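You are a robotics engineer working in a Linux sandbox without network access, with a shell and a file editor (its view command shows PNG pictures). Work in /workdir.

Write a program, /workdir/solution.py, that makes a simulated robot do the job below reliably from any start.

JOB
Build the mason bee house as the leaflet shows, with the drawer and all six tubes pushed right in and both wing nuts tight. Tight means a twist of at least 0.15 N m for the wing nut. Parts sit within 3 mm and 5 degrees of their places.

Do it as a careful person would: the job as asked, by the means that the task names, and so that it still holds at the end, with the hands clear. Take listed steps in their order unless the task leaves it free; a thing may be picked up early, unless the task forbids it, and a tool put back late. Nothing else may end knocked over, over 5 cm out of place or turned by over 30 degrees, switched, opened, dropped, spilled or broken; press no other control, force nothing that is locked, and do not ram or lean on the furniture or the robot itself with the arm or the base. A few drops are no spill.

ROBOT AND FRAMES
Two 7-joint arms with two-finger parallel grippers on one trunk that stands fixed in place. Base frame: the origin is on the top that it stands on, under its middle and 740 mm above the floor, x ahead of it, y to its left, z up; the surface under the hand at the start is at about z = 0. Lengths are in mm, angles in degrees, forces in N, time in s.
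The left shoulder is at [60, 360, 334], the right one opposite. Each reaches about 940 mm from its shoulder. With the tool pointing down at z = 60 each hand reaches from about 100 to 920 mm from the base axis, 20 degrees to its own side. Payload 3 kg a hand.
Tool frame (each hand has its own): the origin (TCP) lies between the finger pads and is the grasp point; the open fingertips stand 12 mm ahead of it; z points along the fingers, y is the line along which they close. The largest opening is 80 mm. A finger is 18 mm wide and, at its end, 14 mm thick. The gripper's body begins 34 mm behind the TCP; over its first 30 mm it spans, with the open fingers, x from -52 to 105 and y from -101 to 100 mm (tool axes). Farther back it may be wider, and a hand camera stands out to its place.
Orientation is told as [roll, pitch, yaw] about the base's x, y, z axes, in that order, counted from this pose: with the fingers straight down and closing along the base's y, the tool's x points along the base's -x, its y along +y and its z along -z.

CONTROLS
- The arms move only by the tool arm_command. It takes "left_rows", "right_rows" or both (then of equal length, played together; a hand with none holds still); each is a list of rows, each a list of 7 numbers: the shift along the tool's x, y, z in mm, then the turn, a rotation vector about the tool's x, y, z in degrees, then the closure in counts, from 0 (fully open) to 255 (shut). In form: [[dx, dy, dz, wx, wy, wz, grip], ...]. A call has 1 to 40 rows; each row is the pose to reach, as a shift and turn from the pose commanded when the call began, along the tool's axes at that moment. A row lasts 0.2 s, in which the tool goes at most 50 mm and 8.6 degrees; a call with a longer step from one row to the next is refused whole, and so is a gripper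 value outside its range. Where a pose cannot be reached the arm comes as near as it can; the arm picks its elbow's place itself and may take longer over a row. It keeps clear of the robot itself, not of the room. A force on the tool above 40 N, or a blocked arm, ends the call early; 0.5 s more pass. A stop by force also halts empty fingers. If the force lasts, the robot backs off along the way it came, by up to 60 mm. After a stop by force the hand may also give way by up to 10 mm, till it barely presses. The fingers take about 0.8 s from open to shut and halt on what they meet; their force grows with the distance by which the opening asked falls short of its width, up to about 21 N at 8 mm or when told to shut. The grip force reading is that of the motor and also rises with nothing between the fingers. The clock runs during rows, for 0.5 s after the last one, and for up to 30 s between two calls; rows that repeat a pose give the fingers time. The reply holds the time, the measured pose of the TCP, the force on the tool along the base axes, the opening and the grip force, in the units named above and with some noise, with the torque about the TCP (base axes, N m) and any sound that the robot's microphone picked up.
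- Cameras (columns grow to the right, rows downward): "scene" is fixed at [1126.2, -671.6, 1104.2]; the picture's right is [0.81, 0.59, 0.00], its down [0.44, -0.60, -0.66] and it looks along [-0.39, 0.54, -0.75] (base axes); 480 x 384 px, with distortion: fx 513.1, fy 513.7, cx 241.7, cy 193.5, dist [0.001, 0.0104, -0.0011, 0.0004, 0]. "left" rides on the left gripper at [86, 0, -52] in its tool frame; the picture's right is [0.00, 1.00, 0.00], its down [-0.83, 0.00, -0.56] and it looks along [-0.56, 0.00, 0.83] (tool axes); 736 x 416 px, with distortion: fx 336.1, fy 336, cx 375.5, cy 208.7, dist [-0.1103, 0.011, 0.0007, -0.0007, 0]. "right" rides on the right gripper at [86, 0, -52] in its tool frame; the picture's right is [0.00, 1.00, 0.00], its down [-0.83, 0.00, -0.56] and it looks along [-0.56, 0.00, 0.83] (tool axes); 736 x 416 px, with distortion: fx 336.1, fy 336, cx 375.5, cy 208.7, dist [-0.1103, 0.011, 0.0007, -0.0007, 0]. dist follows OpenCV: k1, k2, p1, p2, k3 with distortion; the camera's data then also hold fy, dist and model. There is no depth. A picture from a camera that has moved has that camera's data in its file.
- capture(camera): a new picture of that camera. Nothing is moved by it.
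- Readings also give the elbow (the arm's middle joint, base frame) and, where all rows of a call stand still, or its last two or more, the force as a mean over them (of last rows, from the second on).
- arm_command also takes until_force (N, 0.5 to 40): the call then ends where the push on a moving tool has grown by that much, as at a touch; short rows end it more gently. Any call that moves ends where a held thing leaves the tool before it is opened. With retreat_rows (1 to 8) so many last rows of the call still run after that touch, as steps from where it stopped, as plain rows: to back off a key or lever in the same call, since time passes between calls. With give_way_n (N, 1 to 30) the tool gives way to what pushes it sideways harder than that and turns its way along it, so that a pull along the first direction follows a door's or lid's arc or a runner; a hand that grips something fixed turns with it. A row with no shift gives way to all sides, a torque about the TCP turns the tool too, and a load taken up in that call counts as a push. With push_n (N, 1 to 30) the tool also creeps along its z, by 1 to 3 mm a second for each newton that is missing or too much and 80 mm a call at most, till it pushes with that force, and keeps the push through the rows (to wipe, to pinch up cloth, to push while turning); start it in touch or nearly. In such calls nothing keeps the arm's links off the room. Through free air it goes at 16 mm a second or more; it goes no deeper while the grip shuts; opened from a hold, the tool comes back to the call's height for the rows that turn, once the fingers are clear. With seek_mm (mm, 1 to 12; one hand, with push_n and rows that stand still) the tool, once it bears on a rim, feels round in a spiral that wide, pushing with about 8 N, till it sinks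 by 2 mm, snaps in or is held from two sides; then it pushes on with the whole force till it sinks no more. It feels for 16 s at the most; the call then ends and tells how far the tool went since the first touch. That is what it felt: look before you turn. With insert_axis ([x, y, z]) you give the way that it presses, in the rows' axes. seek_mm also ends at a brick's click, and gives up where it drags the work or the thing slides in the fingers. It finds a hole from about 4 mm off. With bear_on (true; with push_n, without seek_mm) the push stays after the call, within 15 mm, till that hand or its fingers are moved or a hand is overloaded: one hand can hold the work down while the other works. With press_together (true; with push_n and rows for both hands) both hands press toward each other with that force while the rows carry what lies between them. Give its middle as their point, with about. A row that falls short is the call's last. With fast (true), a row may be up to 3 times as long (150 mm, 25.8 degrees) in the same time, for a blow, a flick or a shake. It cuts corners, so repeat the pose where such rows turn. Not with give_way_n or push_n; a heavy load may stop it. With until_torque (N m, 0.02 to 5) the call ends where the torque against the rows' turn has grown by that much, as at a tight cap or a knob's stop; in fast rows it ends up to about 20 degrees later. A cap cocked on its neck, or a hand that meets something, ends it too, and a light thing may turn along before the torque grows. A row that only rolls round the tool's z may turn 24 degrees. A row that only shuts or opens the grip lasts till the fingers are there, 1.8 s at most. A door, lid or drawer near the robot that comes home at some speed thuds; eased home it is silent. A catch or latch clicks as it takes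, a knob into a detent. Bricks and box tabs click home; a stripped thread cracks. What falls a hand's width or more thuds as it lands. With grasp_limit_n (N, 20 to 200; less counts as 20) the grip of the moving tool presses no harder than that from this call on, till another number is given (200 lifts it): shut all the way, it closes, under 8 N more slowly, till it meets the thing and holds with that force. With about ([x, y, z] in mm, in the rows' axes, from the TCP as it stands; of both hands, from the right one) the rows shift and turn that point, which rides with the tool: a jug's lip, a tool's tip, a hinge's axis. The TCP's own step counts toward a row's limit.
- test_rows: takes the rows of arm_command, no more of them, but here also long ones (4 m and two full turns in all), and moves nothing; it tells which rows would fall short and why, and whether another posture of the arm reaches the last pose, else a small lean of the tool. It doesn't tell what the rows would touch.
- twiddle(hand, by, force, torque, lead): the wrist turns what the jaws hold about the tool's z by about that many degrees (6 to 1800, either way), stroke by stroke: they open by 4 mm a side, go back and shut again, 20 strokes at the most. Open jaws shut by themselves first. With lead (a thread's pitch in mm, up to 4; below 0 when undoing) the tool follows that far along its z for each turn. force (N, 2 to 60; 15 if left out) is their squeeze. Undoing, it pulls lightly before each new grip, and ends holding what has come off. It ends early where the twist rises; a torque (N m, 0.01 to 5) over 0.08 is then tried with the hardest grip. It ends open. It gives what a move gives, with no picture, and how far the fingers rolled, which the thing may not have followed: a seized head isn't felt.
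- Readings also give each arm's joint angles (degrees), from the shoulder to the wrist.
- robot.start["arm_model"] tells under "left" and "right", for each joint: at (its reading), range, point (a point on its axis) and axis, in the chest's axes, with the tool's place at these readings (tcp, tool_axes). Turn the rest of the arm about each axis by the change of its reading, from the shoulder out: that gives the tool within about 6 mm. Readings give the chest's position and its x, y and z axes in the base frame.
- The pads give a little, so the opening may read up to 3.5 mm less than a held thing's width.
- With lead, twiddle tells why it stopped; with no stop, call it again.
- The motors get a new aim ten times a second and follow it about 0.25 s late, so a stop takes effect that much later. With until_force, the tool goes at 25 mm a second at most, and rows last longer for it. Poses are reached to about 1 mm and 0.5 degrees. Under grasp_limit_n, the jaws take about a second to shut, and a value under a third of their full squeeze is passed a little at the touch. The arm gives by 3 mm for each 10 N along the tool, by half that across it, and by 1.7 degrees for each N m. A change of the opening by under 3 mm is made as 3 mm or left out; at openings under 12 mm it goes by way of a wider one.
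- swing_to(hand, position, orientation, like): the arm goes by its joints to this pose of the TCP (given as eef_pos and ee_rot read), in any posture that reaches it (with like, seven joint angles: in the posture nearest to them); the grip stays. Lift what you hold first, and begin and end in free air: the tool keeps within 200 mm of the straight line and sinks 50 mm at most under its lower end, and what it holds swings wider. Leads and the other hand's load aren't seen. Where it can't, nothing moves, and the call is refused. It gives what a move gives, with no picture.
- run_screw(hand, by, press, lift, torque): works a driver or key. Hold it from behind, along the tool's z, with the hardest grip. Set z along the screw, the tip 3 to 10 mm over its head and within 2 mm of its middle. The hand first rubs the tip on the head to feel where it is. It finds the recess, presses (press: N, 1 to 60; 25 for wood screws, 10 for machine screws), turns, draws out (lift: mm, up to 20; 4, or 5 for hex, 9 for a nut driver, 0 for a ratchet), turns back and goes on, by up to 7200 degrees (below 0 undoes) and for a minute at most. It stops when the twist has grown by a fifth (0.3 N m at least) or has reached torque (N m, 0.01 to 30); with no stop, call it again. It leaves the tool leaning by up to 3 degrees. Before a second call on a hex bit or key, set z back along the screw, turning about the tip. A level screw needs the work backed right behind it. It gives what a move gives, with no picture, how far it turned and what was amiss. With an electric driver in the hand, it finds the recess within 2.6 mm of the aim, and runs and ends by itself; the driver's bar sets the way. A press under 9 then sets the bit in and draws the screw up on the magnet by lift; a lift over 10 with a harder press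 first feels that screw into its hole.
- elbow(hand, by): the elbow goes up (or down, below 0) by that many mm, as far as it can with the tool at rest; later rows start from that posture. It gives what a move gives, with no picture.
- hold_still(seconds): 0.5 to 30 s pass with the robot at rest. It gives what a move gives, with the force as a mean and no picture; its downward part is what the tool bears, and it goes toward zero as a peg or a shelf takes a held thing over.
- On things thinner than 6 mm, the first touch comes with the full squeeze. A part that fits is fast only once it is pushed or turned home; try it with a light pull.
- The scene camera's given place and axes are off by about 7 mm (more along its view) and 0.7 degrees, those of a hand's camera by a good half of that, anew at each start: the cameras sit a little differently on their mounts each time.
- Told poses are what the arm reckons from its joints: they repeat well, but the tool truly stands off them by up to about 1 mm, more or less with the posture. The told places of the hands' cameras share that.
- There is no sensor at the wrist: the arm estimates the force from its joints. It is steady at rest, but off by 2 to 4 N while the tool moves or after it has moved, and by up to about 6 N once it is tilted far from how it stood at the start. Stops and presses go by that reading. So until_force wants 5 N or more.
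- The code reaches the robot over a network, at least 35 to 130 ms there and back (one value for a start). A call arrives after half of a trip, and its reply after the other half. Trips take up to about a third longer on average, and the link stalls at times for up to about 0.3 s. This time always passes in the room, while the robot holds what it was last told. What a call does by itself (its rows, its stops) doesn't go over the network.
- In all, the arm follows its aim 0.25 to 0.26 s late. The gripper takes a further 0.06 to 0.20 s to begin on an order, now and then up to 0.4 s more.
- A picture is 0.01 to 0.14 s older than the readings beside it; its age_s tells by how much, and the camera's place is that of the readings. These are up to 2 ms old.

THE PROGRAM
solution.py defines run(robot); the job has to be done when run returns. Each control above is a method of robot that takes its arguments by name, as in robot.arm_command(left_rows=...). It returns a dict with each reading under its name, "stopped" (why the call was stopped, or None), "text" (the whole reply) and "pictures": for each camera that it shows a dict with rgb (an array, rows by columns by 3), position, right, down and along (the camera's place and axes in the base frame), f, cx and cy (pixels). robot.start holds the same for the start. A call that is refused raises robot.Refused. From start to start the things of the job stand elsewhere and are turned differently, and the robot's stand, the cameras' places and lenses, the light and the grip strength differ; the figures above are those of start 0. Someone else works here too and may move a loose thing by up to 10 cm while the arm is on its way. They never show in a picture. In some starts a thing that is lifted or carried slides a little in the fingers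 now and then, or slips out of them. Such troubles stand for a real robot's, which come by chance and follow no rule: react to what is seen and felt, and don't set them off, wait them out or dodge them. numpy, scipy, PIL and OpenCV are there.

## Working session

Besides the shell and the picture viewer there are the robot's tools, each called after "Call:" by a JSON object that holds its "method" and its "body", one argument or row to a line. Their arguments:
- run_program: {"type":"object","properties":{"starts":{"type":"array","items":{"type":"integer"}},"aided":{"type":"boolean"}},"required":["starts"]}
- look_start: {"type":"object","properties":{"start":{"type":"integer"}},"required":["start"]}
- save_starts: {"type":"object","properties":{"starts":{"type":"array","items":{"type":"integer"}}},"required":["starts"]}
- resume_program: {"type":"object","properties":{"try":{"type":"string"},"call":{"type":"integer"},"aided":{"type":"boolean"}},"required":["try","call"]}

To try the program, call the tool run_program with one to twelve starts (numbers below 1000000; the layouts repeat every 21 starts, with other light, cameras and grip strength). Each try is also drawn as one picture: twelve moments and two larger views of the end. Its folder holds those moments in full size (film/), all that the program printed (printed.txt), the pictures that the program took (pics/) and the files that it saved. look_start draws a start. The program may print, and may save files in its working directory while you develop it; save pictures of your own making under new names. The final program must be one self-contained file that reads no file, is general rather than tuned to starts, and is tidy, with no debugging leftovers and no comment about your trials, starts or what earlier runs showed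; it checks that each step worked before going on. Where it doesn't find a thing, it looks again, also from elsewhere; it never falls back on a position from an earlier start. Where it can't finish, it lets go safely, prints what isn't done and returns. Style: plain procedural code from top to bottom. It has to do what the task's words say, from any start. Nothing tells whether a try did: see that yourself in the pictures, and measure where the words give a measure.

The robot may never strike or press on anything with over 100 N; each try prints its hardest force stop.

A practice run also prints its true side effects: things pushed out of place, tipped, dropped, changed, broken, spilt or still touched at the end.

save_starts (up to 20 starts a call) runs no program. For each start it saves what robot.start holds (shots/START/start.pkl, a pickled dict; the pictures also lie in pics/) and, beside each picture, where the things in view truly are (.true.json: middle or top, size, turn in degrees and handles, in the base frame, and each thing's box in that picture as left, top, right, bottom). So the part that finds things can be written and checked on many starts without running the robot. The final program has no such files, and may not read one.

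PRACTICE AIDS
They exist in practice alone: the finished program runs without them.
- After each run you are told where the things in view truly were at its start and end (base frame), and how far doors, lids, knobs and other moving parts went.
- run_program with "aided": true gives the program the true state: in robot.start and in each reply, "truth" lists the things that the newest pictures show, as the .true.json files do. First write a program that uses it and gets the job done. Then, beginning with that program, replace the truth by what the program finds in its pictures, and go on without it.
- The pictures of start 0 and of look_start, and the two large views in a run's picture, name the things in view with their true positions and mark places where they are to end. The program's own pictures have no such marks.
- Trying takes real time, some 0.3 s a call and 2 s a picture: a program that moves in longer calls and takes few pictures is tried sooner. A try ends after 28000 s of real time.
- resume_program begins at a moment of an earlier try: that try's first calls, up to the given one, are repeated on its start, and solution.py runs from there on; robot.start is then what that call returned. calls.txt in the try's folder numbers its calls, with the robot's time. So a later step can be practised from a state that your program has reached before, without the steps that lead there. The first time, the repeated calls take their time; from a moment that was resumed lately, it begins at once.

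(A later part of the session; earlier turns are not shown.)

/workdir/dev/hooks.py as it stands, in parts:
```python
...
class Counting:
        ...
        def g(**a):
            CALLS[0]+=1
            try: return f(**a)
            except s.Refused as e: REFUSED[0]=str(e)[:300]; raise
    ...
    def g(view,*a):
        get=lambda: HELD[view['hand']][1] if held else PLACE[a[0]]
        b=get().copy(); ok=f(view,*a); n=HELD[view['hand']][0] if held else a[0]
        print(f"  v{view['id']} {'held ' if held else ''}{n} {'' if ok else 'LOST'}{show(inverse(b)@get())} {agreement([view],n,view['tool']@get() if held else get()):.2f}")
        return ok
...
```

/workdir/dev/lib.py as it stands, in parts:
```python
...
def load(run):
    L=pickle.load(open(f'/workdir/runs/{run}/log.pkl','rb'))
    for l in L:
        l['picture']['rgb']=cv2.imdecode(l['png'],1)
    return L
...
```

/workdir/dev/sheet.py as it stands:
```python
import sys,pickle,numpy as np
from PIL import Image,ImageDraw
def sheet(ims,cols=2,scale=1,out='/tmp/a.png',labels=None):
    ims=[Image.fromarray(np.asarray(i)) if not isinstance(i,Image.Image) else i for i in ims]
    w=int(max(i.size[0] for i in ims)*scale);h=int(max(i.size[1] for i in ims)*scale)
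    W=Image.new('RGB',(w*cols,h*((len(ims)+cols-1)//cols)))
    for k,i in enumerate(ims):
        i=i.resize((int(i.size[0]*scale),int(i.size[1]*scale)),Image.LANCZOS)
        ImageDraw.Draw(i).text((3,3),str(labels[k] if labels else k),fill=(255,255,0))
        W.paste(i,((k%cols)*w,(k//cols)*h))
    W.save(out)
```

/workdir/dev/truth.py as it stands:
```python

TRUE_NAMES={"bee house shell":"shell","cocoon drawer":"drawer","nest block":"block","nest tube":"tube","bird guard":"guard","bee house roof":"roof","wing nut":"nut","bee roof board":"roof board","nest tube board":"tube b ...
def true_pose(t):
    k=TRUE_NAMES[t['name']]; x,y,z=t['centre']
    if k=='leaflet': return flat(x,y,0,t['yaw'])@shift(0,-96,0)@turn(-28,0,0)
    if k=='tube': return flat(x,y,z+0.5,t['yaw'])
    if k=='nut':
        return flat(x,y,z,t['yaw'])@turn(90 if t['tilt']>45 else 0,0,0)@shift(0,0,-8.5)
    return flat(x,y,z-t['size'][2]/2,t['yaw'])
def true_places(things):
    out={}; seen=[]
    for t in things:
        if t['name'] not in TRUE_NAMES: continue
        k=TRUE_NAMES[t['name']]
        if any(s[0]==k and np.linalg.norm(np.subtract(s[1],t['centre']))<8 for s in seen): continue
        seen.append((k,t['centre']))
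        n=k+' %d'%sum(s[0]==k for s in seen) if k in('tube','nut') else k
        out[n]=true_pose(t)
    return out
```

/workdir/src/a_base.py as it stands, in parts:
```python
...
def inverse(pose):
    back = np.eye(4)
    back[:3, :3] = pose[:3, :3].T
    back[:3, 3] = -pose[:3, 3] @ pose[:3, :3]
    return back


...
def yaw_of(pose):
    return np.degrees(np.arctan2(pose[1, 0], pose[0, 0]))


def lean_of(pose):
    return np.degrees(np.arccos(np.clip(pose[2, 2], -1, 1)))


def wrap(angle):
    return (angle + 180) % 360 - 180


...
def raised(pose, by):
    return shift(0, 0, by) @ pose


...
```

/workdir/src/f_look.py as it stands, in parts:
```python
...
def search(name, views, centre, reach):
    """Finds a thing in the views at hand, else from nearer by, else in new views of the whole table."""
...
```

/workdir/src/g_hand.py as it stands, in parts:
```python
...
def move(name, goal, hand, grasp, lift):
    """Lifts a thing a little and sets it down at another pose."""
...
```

```bash
cd /workdir && cat > dev/o_moves.py <<'EOF'
exec(open('/workdir/dev/lib.py').read())
import re,os
for d in sorted(glob.glob('/workdir/runs/04[02]_start*')):
    T=open(d+'/full.txt').read().split('\n'); L=pickle.load(open(d+'/log.pkl','rb')); M=open(d+'/moves.txt').read().split('\n')
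    for k,l in enumerate(T):
        if not l.startswith('plan_place nut') or 'None' in l: continue
        name=l[11:16]; seg=[]
        for m in T[k+1:k+9]:
            seg.append(m)
            if m.startswith('move('): break
        vs=[m for m in seg if re.match(r'  v\d+ nut',m)]; st=[m for m in seg if 'STOP' in m]
        if not vs: continue
        i=int(re.match(r'  v(\d+)',vs[0]).group(1)); g=inverse(L[i]['place'][name])@raised(L[i]['tool'],-55)
        t=L[i]['tool']; p=L[i]['place'][name]
        rel=wrap(np.degrees(np.arctan2(t[1,1],t[0,1]))-yaw_of(p)-90); lean=np.degrees(np.arccos(-t[2,2]))
        c=int(re.search(r'c(\d+)',seg[-1]).group(1)); gaps=[re.search(r' g([\d.]+)',m).group(1) for m in M if m and c-9<=int(m[1:].split()[0])<=c]
        gp=min(map(float,gaps)) if gaps else None
        print(os.path.basename(d)[9:],'up' if lean_of(p)<45 else 'ly',f'rel {rel:5.0f} lean {lean:3.0f} z {t[2,3]-55-8*(p[2,3]>7.5):4.0f} gap {gp}',vs[-1].split(name)[1][:38] if len(vs)>1 else '-',seg[-1][-12:])
EOF
python dev/o_moves.py
```

```text
108 ly rel   -15 lean  22 z   16 gap 12.8  (2.1,-0.0,1.4|0.0 -14.7 0.0) 0.45 -> True c520
108 ly rel   180 lean   0 z   14 gap 41.8 - > False c527
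108 ly rel  -180 lean   0 z   14 gap 13.3  LOST(0.0,0.0,0.0|0.0 0.0 0.0) 0.22 > False c557
109 ly rel   180 lean   0 z   13 gap 14.1  LOST(0.0,0.0,0.0|0.0 0.0 0.0) 0.28 > False c548
109 up rel     0 lean   0 z   14 gap 42.0 - > False c559
109 up rel     0 lean   0 z   14 gap 12.7  (-0.5,0.0,-0.0|-0.0 -0.0 0.1) 0.89 -> True c586
110 up rel    -0 lean   0 z   13 gap 13.0  (0.1,0.8,-0.0|-0.0 0.0 0.7) 0.88 -> True c591
110 ly rel  -150 lean   0 z   13 gap 14.0  LOST(0.0,0.0,0.0|0.0 0.0 0.0) 0.24 > False c613
111 ly rel   105 lean  22 z   16 gap 0.0  LOST(0.0,0.0,0.0|0.0 0.0 0.0) 0.08 -> False c65
111 ly rel   165 lean  22 z   24 gap 42.0 - -> False c95
111 ly rel   165 lean  22 z   24 gap 9.4  LOST(0.0,0.0,0.0|0.0 0.0 0.0) 0.31 > False c126
111 ly rel   -15 lean   0 z   22 gap 8.8  LOST(0.0,0.0,0.0|0.0 0.0 0.0) 0.24 > False c681
112 ly rel   -30 lean  22 z   15 gap 14.0  LOST(0.0,0.0,0.0|0.0 0.0 0.0) 0.18 > False c102
112 ly rel     0 lean   0 z   13 gap 13.8  (-0.9,-0.0,0.5|0.0 -0.6 0.0) 0.56 -> True c685
112 ly rel     0 lean   0 z   14 gap 13.4  LOST(0.0,0.0,0.0|0.0 0.0 0.0) 0.25 > False c708
113 ly rel   165 lean  22 z   16 gap 0.0 - > False c506
113 ly rel   165 lean  22 z   16 gap 42.1 - > False c518
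113 ly rel   165 lean  22 z   15 gap 42.1 - > False c530
121 ly rel    15 lean  22 z   16 gap 42.0 - -> False c41
121 ly rel  -180 lean   0 z   13 gap 0.0 - > False c648
121 ly rel   180 lean   0 z   13 gap 42.0 - > False c662
121 ly rel   180 lean   0 z   14 gap 12.1  LOST(0.0,0.0,0.0|0.0 0.0 0.0) 0.21 > False c692
135 ly rel   180 lean   0 z   14 gap 42.0 - -> False c91
135 ly rel  -180 lean   0 z   13 gap 42.0 - > False c108
135 ly rel   180 lean   0 z   13 gap 13.4  (3.7,0.0,1.8|0.0 -5.8 -0.0) 0.64 -> True c141
135 ly rel   120 lean  22 z   16 gap 28.6  (4.9,0.0,-0.3|0.0 -3.3 -0.0) 0.53 -> True c161
135 ly rel   -60 lean   0 z   13 gap 0.0 - > False c649
135 ly rel   -60 lean   0 z   13 gap 42.0 - > False c664
135 ly rel   -60 lean   0 z   14 gap 42.0 - > False c679
135 ly rel   135 lean  22 z   16 gap 0.0 - > False c704
135 ly rel   105 lean   0 z   13 gap 41.9 - > False c803
135 ly rel   180 lean  22 z   16 gap 13.0  (0.1,0.0,0.1|0.0 0.3 0.0) 0.51 -> True c913
136 ly rel   120 lean  22 z   16 gap 29.1  (3.2,0.0,-1.8|0.0 3.0 0.0) 0.54 -> True c520
137 up rel    -0 lean   0 z   14 gap 12.6  (0.3,-0.4,0.0|0.0 0.0 -0.2) 0.86 -> True c629
138 ly rel  -180 lean   0 z   13 gap 14.0  (0.3,0.0,0.5|0.0 -1.2 -0.0) 0.55 -> True c607
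138 ly rel     0 lean  22 z   24 gap 0.0  LOST(0.0,0.0,0.0|0.0 0.0 0.0) 0.00 > False c629
139 ly rel    15 lean  22 z   15 gap 12.9  (-2.2,0.0,1.7|0.0 13.0 0.0) 0.52  -> True c65
139 ly rel    45 lean   0 z   14 gap 12.2  (-0.2,0.0,-0.6|0.0 23.5 0.0) 0.50  -> True c87
139 ly rel    45 lean   0 z   14 gap 13.3  (-3.6,0.0,-0.8|0.0 39.3 0.0) 0.47 -> True c107
139 ly rel  -150 lean   0 z   13 gap 13.6  (-2.8,0.0,-0.2|0.0 33.4 0.0) 0.65 -> True c652
139 ly rel  -180 lean   0 z   14 gap 13.6  (-1.8,0.0,0.8|0.0 7.0 0.0) 0.58 -> True c672
139 ly rel  -180 lean   0 z   13 gap 13.6  (-1.5,0.0,-0.0|0.0 5.8 0.0) 0.61 -> True c692
139 ly rel    45 lean   0 z   13 gap 13.6  (-7.3,0.0,4.1|0.0 52.2 0.0) 0.52 -> True c714
139 ly rel    15 lean   0 z   14 gap 13.3  (-0.1,0.0,0.9|0.0 10.8 0.0) 0.51 -> True c734
139 ly rel    30 lean   0 z   14 gap 13.6  (-5.4,-0.0,2.5|0.0 38.2 0.0) 0.47 -> True c754
139 ly rel  -165 lean   0 z   13 gap 13.6  (-2.5,0.0,-1.4|0.0 15.9 0.0) 0.65 -> True c831
139 ly rel    -0 lean   0 z   13 gap 13.6  (-0.9,0.0,0.3|0.0 -0.1 -0.0) 0.34 > True c1074
140 ly rel   -75 lean   0 z   15 gap 42.0 - > False c601
140 ly rel  -105 lean   0 z   13 gap 42.0 - > False c625
140 ly rel   -75 lean   0 z   13 gap 30.8  (0.4,0.0,-0.8|0.0 -1.6 -0.0) 0.56 -> True c658
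140 ly rel   150 lean  22 z   16 gap 11.8  (-4.2,0.0,0.8|0.0 -6.4 -0.0) 0.35 -> True c680
140 up rel    -0 lean  22 z   24 gap 2.2 -  False c1142
141 ly rel  -120 lean   0 z   13 gap 28.8  (-5.1,0.0,-2.2|0.0 1.2 0.0) 0.57 -> True c545
143 ly rel    30 lean  22 z   16 gap 12.2  (0.7,0.0,1.7|0.0 6.2 0.0) 0.56 -> True c681
```

```bash
cd /workdir && wc -l src/*.py && cat src/a_base.py src/b_arm.py
```

```text
   239 src/a_base.py
   338 src/b_arm.py
   242 src/c_eye.py
   281 src/d_find.py
   346 src/e_plan.py
   206 src/f_look.py
   265 src/g_hand.py
   212 src/h_nuts.py
    74 src/z_run.py
  2203 total
"""Builds the mason bee house: drawer, nest block, six tubes, bird guard, roof and two wing nuts.

Things are found in the hand cameras' pictures by fitting edge models of them. Lengths are in mm,
angles in degrees, and poses are 4 x 4 matrices in the base frame unless said otherwise.
"""
from itertools import islice

import cv2
import numpy as np
from scipy.spatial.transform import Rotation

HANDS = ("left", "right")
TUBES = tuple(f"tube {i}" for i in range(1, 7))
NUTS = ("nut 1", "nut 2")
PARTS = ("drawer", "block", *TUBES, "guard", "roof", *NUTS)
BOARDS = ("tube board", "roof board")

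ROBOT = {}      # the robot, its arm models and its newest readings
GRIP = {}       # hand -> closure last asked for
MOUNT = {}      # hand -> correction of its camera's pose on the gripper
WHITE = {}      # hand -> the tint in which its camera shows the table
PLACE = {}      # thing -> its pose, as last seen
HELD = {}       # hand -> (thing, its pose in the tool frame)
TAKEN = {}      # hand -> its pose when it took its load, and the opening it came with
FITTED = {}     # part that is built in -> its pose in the shell's frame
SLOTS = []      # the poses of tubes in their rack
HOLDING = set()     # the hands that hold the house still
BLOCKED = []        # hands and poses that they didn't get to during the present step


# ---------------------------------------------------------------- poses

def shift(x, y, z):
    pose = np.eye(4)
    pose[:3, 3] = x, y, z
    return pose


def turn(x, y, z):
    """The turn by a rotation vector."""
    pose = np.eye(4)
    pose[:3, :3] = cv2.Rodrigues(np.radians(np.array([x, y, z], float)))[0]
    return pose


def flat(x, y, z, yaw):
    return shift(x, y, z) @ turn(0, 0, yaw)


def inverse(pose):
    back = np.eye(4)
    back[:3, :3] = pose[:3, :3].T
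    back[:3, 3] = -pose[:3, 3] @ pose[:3, :3]
    return back


def apply(pose, points):
    return np.asarray(points, float) @ pose[:3, :3].T + pose[:3, 3]


def turn_of(pose):
    return np.degrees(cv2.Rodrigues(np.ascontiguousarray(pose[:3, :3]))[0].ravel())


def yaw_of(pose):
    return np.degrees(np.arctan2(pose[1, 0], pose[0, 0]))


def lean_of(pose):
    return np.degrees(np.arccos(np.clip(pose[2, 2], -1, 1)))


def wrap(angle):
    return (angle + 180) % 360 - 180


def apart(a, b):
    """Distance and angle between two poses."""
    step = inverse(a) @ b
    return np.linalg.norm(step[:3, 3]), np.linalg.norm(turn_of(step))


def between(a, b, share):
    step = inverse(a) @ b
    return a @ shift(*step[:3, 3] * share) @ turn(*turn_of(step) * share)


def raised(pose, by):
    return shift(0, 0, by) @ pose


DOWN = turn(0, 180, 0)


def aimed(heading, lean):
    """The tool's turn with its camera on the heading's side and the fingers leaning that way from straight down."""
    return turn(0, 0, heading + 180) @ turn(0, lean, 0) @ DOWN


# ---------------------------------------------------------------- the things' shapes
# Each stands on z = 0 with its front toward -y. A box is (x0, x1, y0, y1, z0, z1), a ring is
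# (middle, axis, radius), a rod is (middle, axis, radius, half length, radii of bores), and a plate is (outline, half thickness).

def mirrored(boxes):
    return boxes + [(-b[1], -b[0], *b[2:]) for b in boxes]


def in_boxes(points, boxes):
    return ((points[:, None] > boxes[:, :, 0]) & (points[:, None] < boxes[:, :, 1])).all(2).any(1)


def box_edges(boxes, step):
    """Points on the edges of a body made of boxes, and the edges' directions."""
    points, ways = [np.zeros((0, 3))], [np.zeros((0, 3))]
    for box in boxes:
        for axis in range(3):
            u, v = (axis + 1) % 3, (axis + 2) % 3
            length = box[axis, 1] - box[axis, 0] - 2
            count = int(length // step)
            for corner in np.ndindex(2, 2):
                edge = np.zeros((count, 3))
                edge[:, axis] = box[axis, 0] + 1 + (np.arange(count) + 0.5) * length / max(count, 1)
                edge[:, u], edge[:, v] = box[u, corner[0]], box[v, corner[1]]
                solid = sum(in_boxes(edge + a * np.eye(3)[u] + b * np.eye(3)[v], boxes).astype(int)
                            for a in (-0.2, 0.2) for b in (-0.2, 0.2))
                points.append(edge[solid % 2 == 1])
                ways.append(np.tile(np.eye(3)[axis], (len(points[-1]), 1)))
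    return np.vstack(points), np.vstack(ways)


def ring_edges(middle, axis, radius, count=16):
    angle = np.arange(count) * 2 * np.pi / count
    u, v = np.eye(3)[(axis + 1) % 3], np.eye(3)[(axis + 2) % 3]
    out = np.outer(np.cos(angle), u) + np.outer(np.sin(angle), v)
    return np.array(middle) + radius * out, np.cross(np.eye(3)[axis], out)


def line_edges(corners, step):
    corners = np.array(corners, float)
    points, ways = [], []
    for a, b in zip(corners, corners[1:]):
        length = np.linalg.norm(b - a)
        count = max(1, int(length // step))
        points.append(a + np.outer((np.arange(count) + 0.5) / count, b - a))
        ways.append(np.tile((b - a) / length, (count, 1)))
    return np.vstack(points), np.vstack(ways)


def skin(boxes, step):
    """Points all over the faces of boxes."""
    points = []
    for box in np.array(boxes, float).reshape(-1, 3, 2):
        grid = np.meshgrid(*[np.linspace(a, b, int(np.ceil((b - a) / step)) + 1) for a, b in box])
        grid = np.stack(grid, -1).reshape(-1, 3)
        points.append(grid[((grid == box[:, 0]) | (grid == box[:, 1])).any(1)])
    return np.vstack(points)


def shape(boxes=(), rings=(), rods=(), lines=(), plates=(), bulk=(), core=(), step=4):
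    """Boxes, rings, rods, lines and plates give a thing's edges. Boxes and core hide them; boxes and bulk take up room."""
    boxes = np.array(boxes, float).reshape(-1, 3, 2)
    solid = np.vstack([boxes, np.array(bulk, float).reshape(-1, 3, 2)])
    edges = [box_edges(boxes, step)] + [ring_edges(*r) for r in rings] + [line_edges(c, step) for c in lines]
    low, high = solid[:, :, 0].min(0), solid[:, :, 1].max(0)
    return {"boxes": boxes, "solid": solid, "core": np.vstack([boxes, np.array(core, float).reshape(-1, 3, 2)]),
            "rods": rods, "plates": [(*line_edges(c, step), half) for c, half in plates],
            "low": low, "high": high, "middle": (low + high) / 2,
            "points": np.vstack([e[0] for e in edges]), "ways": np.vstack([e[1] for e in edges]),
            "skin": skin(solid, 15)}


HOLES = [(x, -50, z) for z in (18, 48) for x in (-34, 0, 34)]
WING = [(6.5, 0, 2.4), (12, 0, 3.8), (16, 0, 11), (16.7, 0, 13.4), (15.4, 0, 16), (12.8, 0, 17), (10.3, 0, 15.6),
        (6.2, 0, 9.5)]
PAD = [((9, 49.15, -5), (9, 49.15, 8)), ((9, 42.5, 9.25), (9, 48, 9.25)),
       ((6, 47.4, -6.5), (-5, 47.4, -6.5)), ((-6.75, 42, -6.5), (-6.75, 46.5, -6.5))]
SHAPES = {
    "pads": shape(lines=[np.multiply(line, (1, side, 1)) for line in PAD for side in (-1, 1)],
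                  bulk=[(-9, 9, -49, 49, -7, 9)], step=0.6),
    "shell": shape(
        boxes=[(-75, 75, 70.5, 82.5, 0, 135), (-61.2, 61.2, -82.5, 70.5, 0, 11.5), (-61.2, 61.2, -82.5, 70.5, 40, 47.5),
               (-61.2, 61.2, -38, -32.2, 47.5, 52.5)]
        + mirrored([(67.2, 75, -82.5, 70.5, 0, 135), (61.2, 67.2, -82.5, 70.5, 0, 47.5),
                    (61.2, 67.2, -82.5, -75.5, 47.5, 135), (61.2, 67.2, -68, 70.5, 47.5, 135)]),
        bulk=mirrored([(65, 71, -9, -3, 135, 156)])),
    "drawer": shape(
        boxes=[(-59.7, 59.7, -30, -23, 0, 25.6), (-59.7, 59.7, 43.2, 48.4, 0, 23.8), (-54.6, 54.6, -23, 43.2, 0, 4),
               (-7, 7, -48.5, -30, 6.5, 19.5)] + mirrored([(54.6, 59.7, -23, 43.2, 0, 23.8)]), step=3),
    "block": shape(boxes=[(-59.8, 59.8, -50, 50, 0, 66), (-8.9, 8.9, -34.3, 34.3, 66, 83.2)],
                   rings=[(hole, 1, 6.85) for hole in HOLES], step=3),
    "tube": shape(rods=[((0, 0, 0), 1, 6.5, 60, ())], bulk=[(-6.5, 6.5, -60, 60, -6.5, 6.5)]),
    "guard": shape(boxes=[(-66, 66, -3, 3, 0, 9), (-66, 66, -3, 3, 78, 87)] + mirrored([(57, 66, -3, 3, 9, 78)]), step=3),
    "roof": shape(boxes=[(-90, 90, -95, 95, 0, 10), (-10, 10, -95, 95, 10, 25.5)],
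                  rings=[((x, 0, 10), 2, 4) for x in (-68, 68)]),
    "nut": shape(rods=[((0, 0, 4.6), 2, 6.8, 4.6, (3.2,))],
                 plates=[(WING, 1.7), ([(-x, y, z) for x, y, z in WING[::-1]], 1.7)],
                 bulk=[(-7, 7, -7, 7, 0, 9.2), (-16.7, 16.7, -2, 2, 3, 17)], step=1.2,
                 core=[(-a, a, -b, b, 0, 9.2) for a, b in ((6.3, 2.5), (4.8, 4.8), (2.5, 6.3))]
                 + mirrored([(x, x + 5, -1.7, 1.7, z, z + 5.5) for x, z in ((7, 4), (8.7, 7.5), (10.6, 10.4))])),
    "stud": shape(rods=[((0, 0, 5), 2, 3, 5, ())], bulk=[(-3, 3, -3, 3, 0, 10)], step=1),
    "stand": shape(bulk=mirrored([(33, 57, -11, 11, 0, 18)])),
    "rack": shape(bulk=[(-96, 96, -128, -124, 8, 22), (-96, 96, -52, -48, 8, 22)]),
    "tube board": shape(boxes=[(-105, 105, -155, 155, 0, 7.5)], step=6),
    "roof board": shape(boxes=[(-120, 120, -160, 160, 0, 7.5)], step=6),
    "leaflet": shape(lines=[[(-200, 0, z), (200, 0, z)] for z in (0, 99, 190)]
                     + [[(68, 0, 14), (132, 0, 14), (132, 0, 85), (68, 0, 85), (68, 0, 14)]],
                     bulk=[(-212, 212, 0, 60, 0, 302)], step=6),
}


def kind_of(name):
    return name.rstrip("0123456789 ")


def shape_of(name):
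    return SHAPES[kind_of(name)]


def middle_of(name):
    return apply(PLACE[name], shape_of(name)["middle"])


def levelled(name):
    """A thing's pose, made level on the table or a board, with its middle left in place."""
    x, y, _ = shape_of(name)["middle"]
    return flat(*middle_of(name)[:2], 8 * (PLACE[name][2, 3] > 4), yaw_of(PLACE[name])) @ shift(-x, -y, 0)


def finger_boxes(gap):
    """The two fingers in the tool frame, as steps from the tips to the gripper's body."""
    steps = [(9, 0, 13.5, -6, 12), (10, 0, 19, -13, -6), (10, 5, 24, -20, -13), (11, 6, 28, -34, -20)]
    boxes = [(-w, w, gap / 2 + a, gap / 2 + b, z0, z1) for w, a, b, z0, z1 in steps]
    return np.array(boxes + [(b[0], b[1], -b[3], -b[2], b[4], b[5]) for b in boxes], float).reshape(-1, 3, 2)


HAND_SKIN = np.vstack([
    skin([(-19, 19, -102, 102, -108, -34), (-55, -19, -18, 18, -84, -44), (-25, 25, -98, 98, -152, -112)], 11),
    apply(shift(92, 0, -65) @ turn(0, -34, 0), skin([(-14, 14, -15, 15, -13, 13)], 10)),
    line_edges([(25, 0, -88), (80, 0, -68)], 8)[0]])


# ---------------------------------------------------------------- reach and clearance

def tool_of(hand):
    now = ROBOT["now"]
    pose = shift(*now[hand + "_eef_pos"])
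    pose[:3, :3] = Rotation.from_euler("xyz", now[hand + "_ee_rot"], degrees=True).as_matrix()
    return pose @ DOWN


def joints_of(hand):
    return np.array(ROBOT["now"][hand + "_joint angles"])


def gap_of(hand):
    return ROBOT["now"][hand + "_finger_gap"]


def read_arm(start, hand):
    model = start["arm_model"][hand]
    chest = shift(*start["chest position"])
    chest[:3, :3] = np.array(start["chest axes"]).T
    tool = shift(*model["tcp"])
    tool[:3, :3] = Rotation.from_matrix(np.array(model["tool_axes"]).T).as_matrix()
    axes = np.array(model["axis"]) @ chest[:3, :3].T
    return {"at": np.array(model["at"]), "range": np.array(model["range"]), "tool": chest @ tool,
            "points": apply(chest, model["point"]), "axes": axes / np.linalg.norm(axes, axis=1)[:, None]}


def forward(hand, joints):
    """The tool's pose, and a point and the axis of each joint."""
    arm = ROBOT[hand]
    spin, move = np.eye(3), np.zeros(3)
    points, axes = np.zeros((7, 3)), np.zeros((7, 3))
    for i, angle in enumerate(np.radians(joints - arm["at"])):
        points[i], axes[i] = spin @ arm["points"][i] + move, spin @ arm["axes"][i]
        spin = spin @ cv2.Rodrigues(arm["axes"][i] * angle)[0]
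        move = points[i] - spin @ arm["points"][i]
    pose = shift(*move)
    pose[:3, :3] = spin
    return pose @ arm["tool"], points, axes


def first_guess(hand, pose):
    """The start's posture, with the shoulder and the last joint turned toward the pose."""
    arm = ROBOT[hand]
    joints = arm["at"].copy()
    have, want = arm["tool"][:3, 3] - arm["points"][0], apply(pose, (0, 0, -200)) - arm["points"][0]
    joints[0] += arm["axes"][0][2] * wrap(np.degrees(np.arctan2(want[1], want[0]) - np.arctan2(have[1], have[0])))
    tool, _, axes = forward(hand, joints)
    step = inverse(tool) @ pose
    twist = np.degrees(np.arctan2(step[1, 0] - step[0, 1], step[0, 0] + step[1, 1]))
    joints[6] += twist * np.sign(axes[6] @ tool[:3, 2])
    return joints


def solve(hand, pose, seed=None, spare=5):
    """Joint angles that reach the pose and keep off their limits, or None. With a seed, those next to it."""
    limits = ROBOT[hand]["range"] + [spare, -spare]
    limits[3] = 30 + 2 * spare, limits[3, 1] + 0.7 * spare
    joints = first_guess(hand, pose) if seed is None else seed.copy()
    for round_ in range(40):
        if seed is None:
            joints[6] = limits[6].mean() + wrap(joints[6] - limits[6].mean())
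        tool, points, axes = forward(hand, joints)
        error = np.r_[(pose[:3, 3] - tool[:3, 3]) / 300, np.radians(turn_of(pose @ inverse(tool)))]
        size = np.linalg.norm(error)
        if size < 0.001 and (seed is not None or round_ > 5):
            return joints if ((joints >= limits[:, 0]) & (joints <= limits[:, 1])).all() else None
        if round_ > 16 and size > 0.04:
            break
        slope = np.vstack([np.cross(axes, tool[:3, 3] - points).T / 300, axes.T])
        undo = slope.T @ np.linalg.inv(slope @ slope.T + 0.001 * np.eye(6))
        step = undo @ error * min(1, 0.5 / max(size, 1e-9))
        if seed is None and round_ < 8:
            wish = np.radians(np.clip(joints, limits[:, 0] + 20, limits[:, 1] - 20) - joints)
            wish[2] -= np.radians(joints[2])
            step += 0.7 * (wish - undo @ (slope @ wish))
        joints = joints + np.degrees(step) * min(1, 0.6 / max(np.abs(step).max(), 1e-9))
    return None


def arm_balls(hand, joints):
    """Balls that cover the wrist and the forearm, and their radii."""
    tool, points, _ = forward(hand, joints)
    head = apply(tool, [(0, 0, -140), (0, 0, -190), (0, 0, -235)])
    link = [(head[2] + points[4]) / 2] + [points[4] + (points[3] - points[4]) * s for s in np.linspace(0, 1, 7)]
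    return np.vstack([head, link]), np.array([50, 52, 55, 62] + [78] * 7, float)


def body_balls(hand, joints):
    """Balls that cover a whole arm with its hand, and their radii."""
    tool, points, _ = forward(hand, joints)
    balls, radii = arm_balls(hand, joints)
    palm = apply(tool, [(0, -70, -70), (0, 0, -70), (0, 70, -70), (90, 0, -65), (0, 0, -10)])
    upper = [points[0] + (points[2] - points[0]) * s for s in (0, 0.5, 1)]
    post = [points[0] - (0, 0, down) for down in (100, 200, 300)]
    return np.vstack([balls, palm, upper, post]), np.r_[radii, 55, 58, 55, 28, 45, 105, 85, 85, 80, 75, 85]


def distances(points, skip=()):
    """How far each point is from the nearest thing that stands about, up to 120 mm."""
    nearest = np.full(len(points), 120.0)
    for name, pose in PLACE.items():
        if name in skip:
            continue
        model = shape_of(name)
        local = apply(inverse(pose), points)
        close = (np.maximum(model["low"] - local, local - model["high"]).max(1) < nearest).nonzero()[0]
        if len(close):
            out = np.maximum(model["solid"][:, :, 0] - local[close, None], local[close, None] - model["solid"][:, :, 1])
            nearest[close] = np.minimum(nearest[close], np.linalg.norm(np.maximum(out, 0), axis=2).min(1))
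    return nearest


def hand_room(pose, gap, touch=()):
    """The room round the gripper. The fingers need a third as much, and none from the things named in touch."""
    body, fingers = apply(pose, HAND_SKIN), apply(pose, skin(finger_boxes(gap), 10))
    return min(distances(body).min(), body[:, 2].min(), 3 * distances(fingers, touch).min(), 3 * fingers[:, 2].min())


def arm_room(hand, joints, other_joints):
    """The room between this arm and the things, the table, the trunk and the other arm."""
    balls, radii = arm_balls(hand, joints)
    mine, my_radii = body_balls(hand, joints)
    others, their_radii = body_balls(other(hand), other_joints)
    spans = np.linalg.norm(mine[:, None] - others, axis=2) - my_radii[:, None] - their_radii
    trunk = np.linalg.norm(mine[:, :2], axis=1) - my_radii - 85
    return min((np.minimum(distances(balls), balls[:, 2]) - radii).min(), spans.min(), trunk.min())


def load_room(name, pose, touch=()):
    return distances(apply(pose, shape_of(name)["skin"]), (name, *touch)).min()


def other(hand):
    return HANDS[1 - HANDS.index(hand)]


def busy(hand):
    return hand in HELD or hand in HOLDING


def passable(hand, poses, gap, touch=(), spare=5, room=3, other_joints=None):
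    """Whether the arm can pass through some poses, with so many degrees to spare in its joints."""
    if other_joints is None:
        other_joints = joints_of(other(hand)) if busy(other(hand)) else ROBOT[other(hand)]["parked"]
    if any(who == hand and np.less(apart(pose, missed), (30, 8)).all() for who, missed in BLOCKED for pose in poses):
        return False
    if any(hand_room(pose, gap, touch) < room for pose in poses[::-1]):
        return False
    joints = None
    for pose in poses:
        joints = solve(hand, pose, joints, spare)
        if joints is None or arm_room(hand, joints, other_joints) < spare:
            return False
    return True


# ---------------------------------------------------------------- moving

def order(control, **arguments):
    """Calls a control, keeps its readings, and tells whether it ran to its end. A refusal gives None."""
    try:
        ROBOT["now"] = getattr(ROBOT["robot"], control)(**arguments)
    except ROBOT["robot"].Refused:
        return None
    return not ROBOT["now"]["stopped"]


def play(hand, poses, **options):
    base = tool_of(hand)
    count = 40 if max(apart(base, pose)[1] for pose in poses) < 150 else 18
    for first in range(0, len(poses), count):
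        steps = [inverse(base) @ pose for pose in poses[first:first + count]]
        rows = [[*map(float, np.r_[step[:3, 3], turn_of(step)]), GRIP[hand]] for step in steps]
        if not order("arm_command", **{hand + "_rows": rows}, **options):
            return False
        base = base @ steps[-1]
    return True


def eased(count):
    """Shares of a way that begin and end at half speed."""
    steps = np.minimum(np.minimum(np.arange(count) + 1, count - np.arange(count)), 2)
    return np.cumsum(steps) / steps.sum()


def glide(hand, goal, step=30, **options):
    """Goes straight to a pose, by so many mm a row at most."""
    start = tool_of(hand)
    length, angle = apart(start, goal)
    rows = max(length / step, angle / 7, 0.1)
    return play(hand, [between(start, goal, s) for s in eased(int(np.ceil(rows)) + (rows > 0.5))], **options)


def settle(hand, goal, step=10):
    """Goes to a pose in free air and takes out what is left of the arm's lag."""
    for _ in range(3):
        length, angle = apart(tool_of(hand), goal)
        if length < 0.2 and angle < 0.15:
            break
        if not glide(hand, goal, step):
            return False
        order("hold_still", seconds=0.5)
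    return True


def open_to(hand, gap):
    GRIP[hand] = int(round(255 * (1 - gap / 80)))
    order("arm_command", **{hand + "_rows": [[0, 0, 0, 0, 0, 0, GRIP[hand]]]})


def way_room(hand, joints):
    """The least room that the hand, the arm and what is carried have in a posture."""
    tool = forward(hand, joints)[0]
    room = min(hand_room(tool, gap_of(hand)), arm_room(hand, joints, joints_of(other(hand))) + 15)
    if hand in HELD:
        name, grasp = HELD[hand]
        points = apply(tool @ grasp, shape_of(name)["skin"])
        room = min(room, distances(points).min(), points[:, 2].min())
    return room


def follow(hand, start, goal, joints):
    """The joint angles along a straight way, or None if the arm can't follow it."""
    length, angle = apart(start, goal)
    stops = []
    for share in np.linspace(0, 1, int(max(length / 15, angle / 7)) + 2):
        joints = solve(hand, between(start, goal, share), joints, spare=1)
        if joints is None:
            return None
        stops.append(joints)
    return stops


def swing(hand, pose, joints):
    angles = Rotation.from_matrix((pose @ inverse(DOWN))[:3, :3]).as_euler("xyz", degrees=True)
    done = order("swing_to", hand=hand, position=pose[:3, 3].tolist(), orientation=angles.tolist(), like=joints.tolist())
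    if done is not None:
        return done
    start = joints_of(hand)
    count = int(np.abs(joints - start).sum() / 6) + 3
    return play(hand, [forward(hand, start + (joints - start) * s)[0] for s in eased(count)]) and glide(hand, pose)


def rise(hand, pose, joints, height, need):
    """The pose and the joint angles that the hand gets to by going straight up, to a height at the most."""
    while pose[2, 3] < height - 5:
        above = raised(pose, min(25, height - pose[2, 3]))
        higher = solve(hand, above, joints, spare=1)
        if higher is None or way_room(hand, higher) < need:
            break
        pose, joints = above, higher
    return pose, joints


def roomy(hand, stops, least, gain):
    """Whether the arm has room in a row of postures. Next to its ends less will do."""
    ramp = np.arange(len(stops)) * gain - 4
    needs = np.minimum(np.minimum(way_room(hand, stops[0]) + ramp, way_room(hand, stops[-1]) + ramp[::-1]), 25)
    return all(way_room(hand, stops[i]) >= max(needs[i], least) for i in np.argsort(np.arange(len(stops)) % 4))


def escape(hand, pose, joints):
    """A pose next to a cramped one that has more room and a straight way to it, and its joint angles."""
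    best, now = (pose, joints), way_room(hand, joints)
    ways = [-pose[:3, 2]] + [apply(turn(0, 0, angle), (1, 0, up)) for angle in range(0, 360, 45) for up in (0, 1)]
    for way in ways if now < 25 else ():
        goal = shift(*50 * way / np.linalg.norm(way)) @ pose
        stops = follow(hand, pose, goal, joints)
        if stops and min(way_room(hand, stop) for stop in stops) > now - 2 and way_room(hand, stops[-1]) > way_room(hand, best[1]):
            best = goal, stops[-1]
    return best


def route(hand, start, now, goal, joints, asides):
    """A clear way between two poses with their joint angles, or None: straight if it can be, else up, round and down.

    Each leg is a pose, with the joint angles to swing to or None for a straight leg.
    """
    need = min(20, way_room(hand, now) - 2, way_room(hand, joints) - 2)
    stops = follow(hand, start, goal, now)
    if stops and (len(stops) < 8 or np.abs(stops[-1] - joints).max() < 12) and roomy(hand, stops, need, 1.5):
        return [(goal, None)]
    ends = [(*rise(hand, start, now, height, need), *rise(hand, goal, joints, height, need))
            for height in (0, 130, 180, 230, 280, 340, 400)]
    limits = ROBOT[hand]["range"] + [4, -4]
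    for aside in asides:
        for arch in (0, 12, 25, 40):
            detour = np.array([aside, -arch, 0, -arch / 2, 0, 1.5 * arch, 0])
            for first, a, last, b in ends:
                vias = [np.clip(via + detour, *limits.T) for via in (a, b) if detour.any()]
                legs = sorted(zip([a] + vias, vias + [b]), key=lambda leg: np.abs(leg[0] - leg[1]).max())
                if (min(way_room(hand, a), way_room(hand, b)) >= (10 if vias else 25)
                        and all(roomy(hand, np.linspace(p, q, int(np.abs(q - p).max() / 4) + 3), 8, 0.7) for p, q in legs)):
                    return ([(first, None)] * (first is not start) + [(forward(hand, via)[0], via) for via in vias]
                            + [(last, b)] + [(goal, None)] * (last is not goal))
    return None


def way_to(hand, goal):
    """The legs of a clear way to a pose, if need be out of a cramped spot and into one. None if there is no way."""
    joints = solve(hand, goal, spare=2)
    if joints is None or arm_room(hand, joints, joints_of(other(hand))) < -4:
        return None
    legs = route(hand, tool_of(hand), joints_of(hand), goal, joints, (0,))
    if legs is None:
        first, last = escape(hand, tool_of(hand), joints_of(hand)), escape(hand, goal, joints)
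        legs = route(hand, *first, *last, (0, -20, 20, -40))
        legs = legs and [(first[0], None), *legs] + [(goal, None)] * (last[0] is not goal)
    return legs


def travel(hand, goal, alone=True):
    """Takes the hand to a pose by a clear way, and tells whether it got there. If it works alone, the other makes way."""
    if alone and not busy(other(hand)):
        park(other(hand))
    legs = way_to(hand, goal)
    if legs and not all(glide(hand, pose) if joints is None else swing(hand, pose, joints) for pose, joints in legs):
        return False
    return arrived(hand, goal)


def arrived(hand, goal, slack=6):
    """Whether the hand is at a pose. If not, the pose is shunned for the rest of the step."""
    there = all(np.less(apart(tool_of(hand), goal), (slack, 4)))
    if not there:
        BLOCKED.append((hand, goal))
    return there


PARKED = {"left": shift(400, 450, 420) @ DOWN, "right": shift(400, -450, 420) @ DOWN}


def park(hand):
    return apart(tool_of(hand), PARKED[hand])[0] < 10 or travel(hand, PARKED[hand], alone=False)
```

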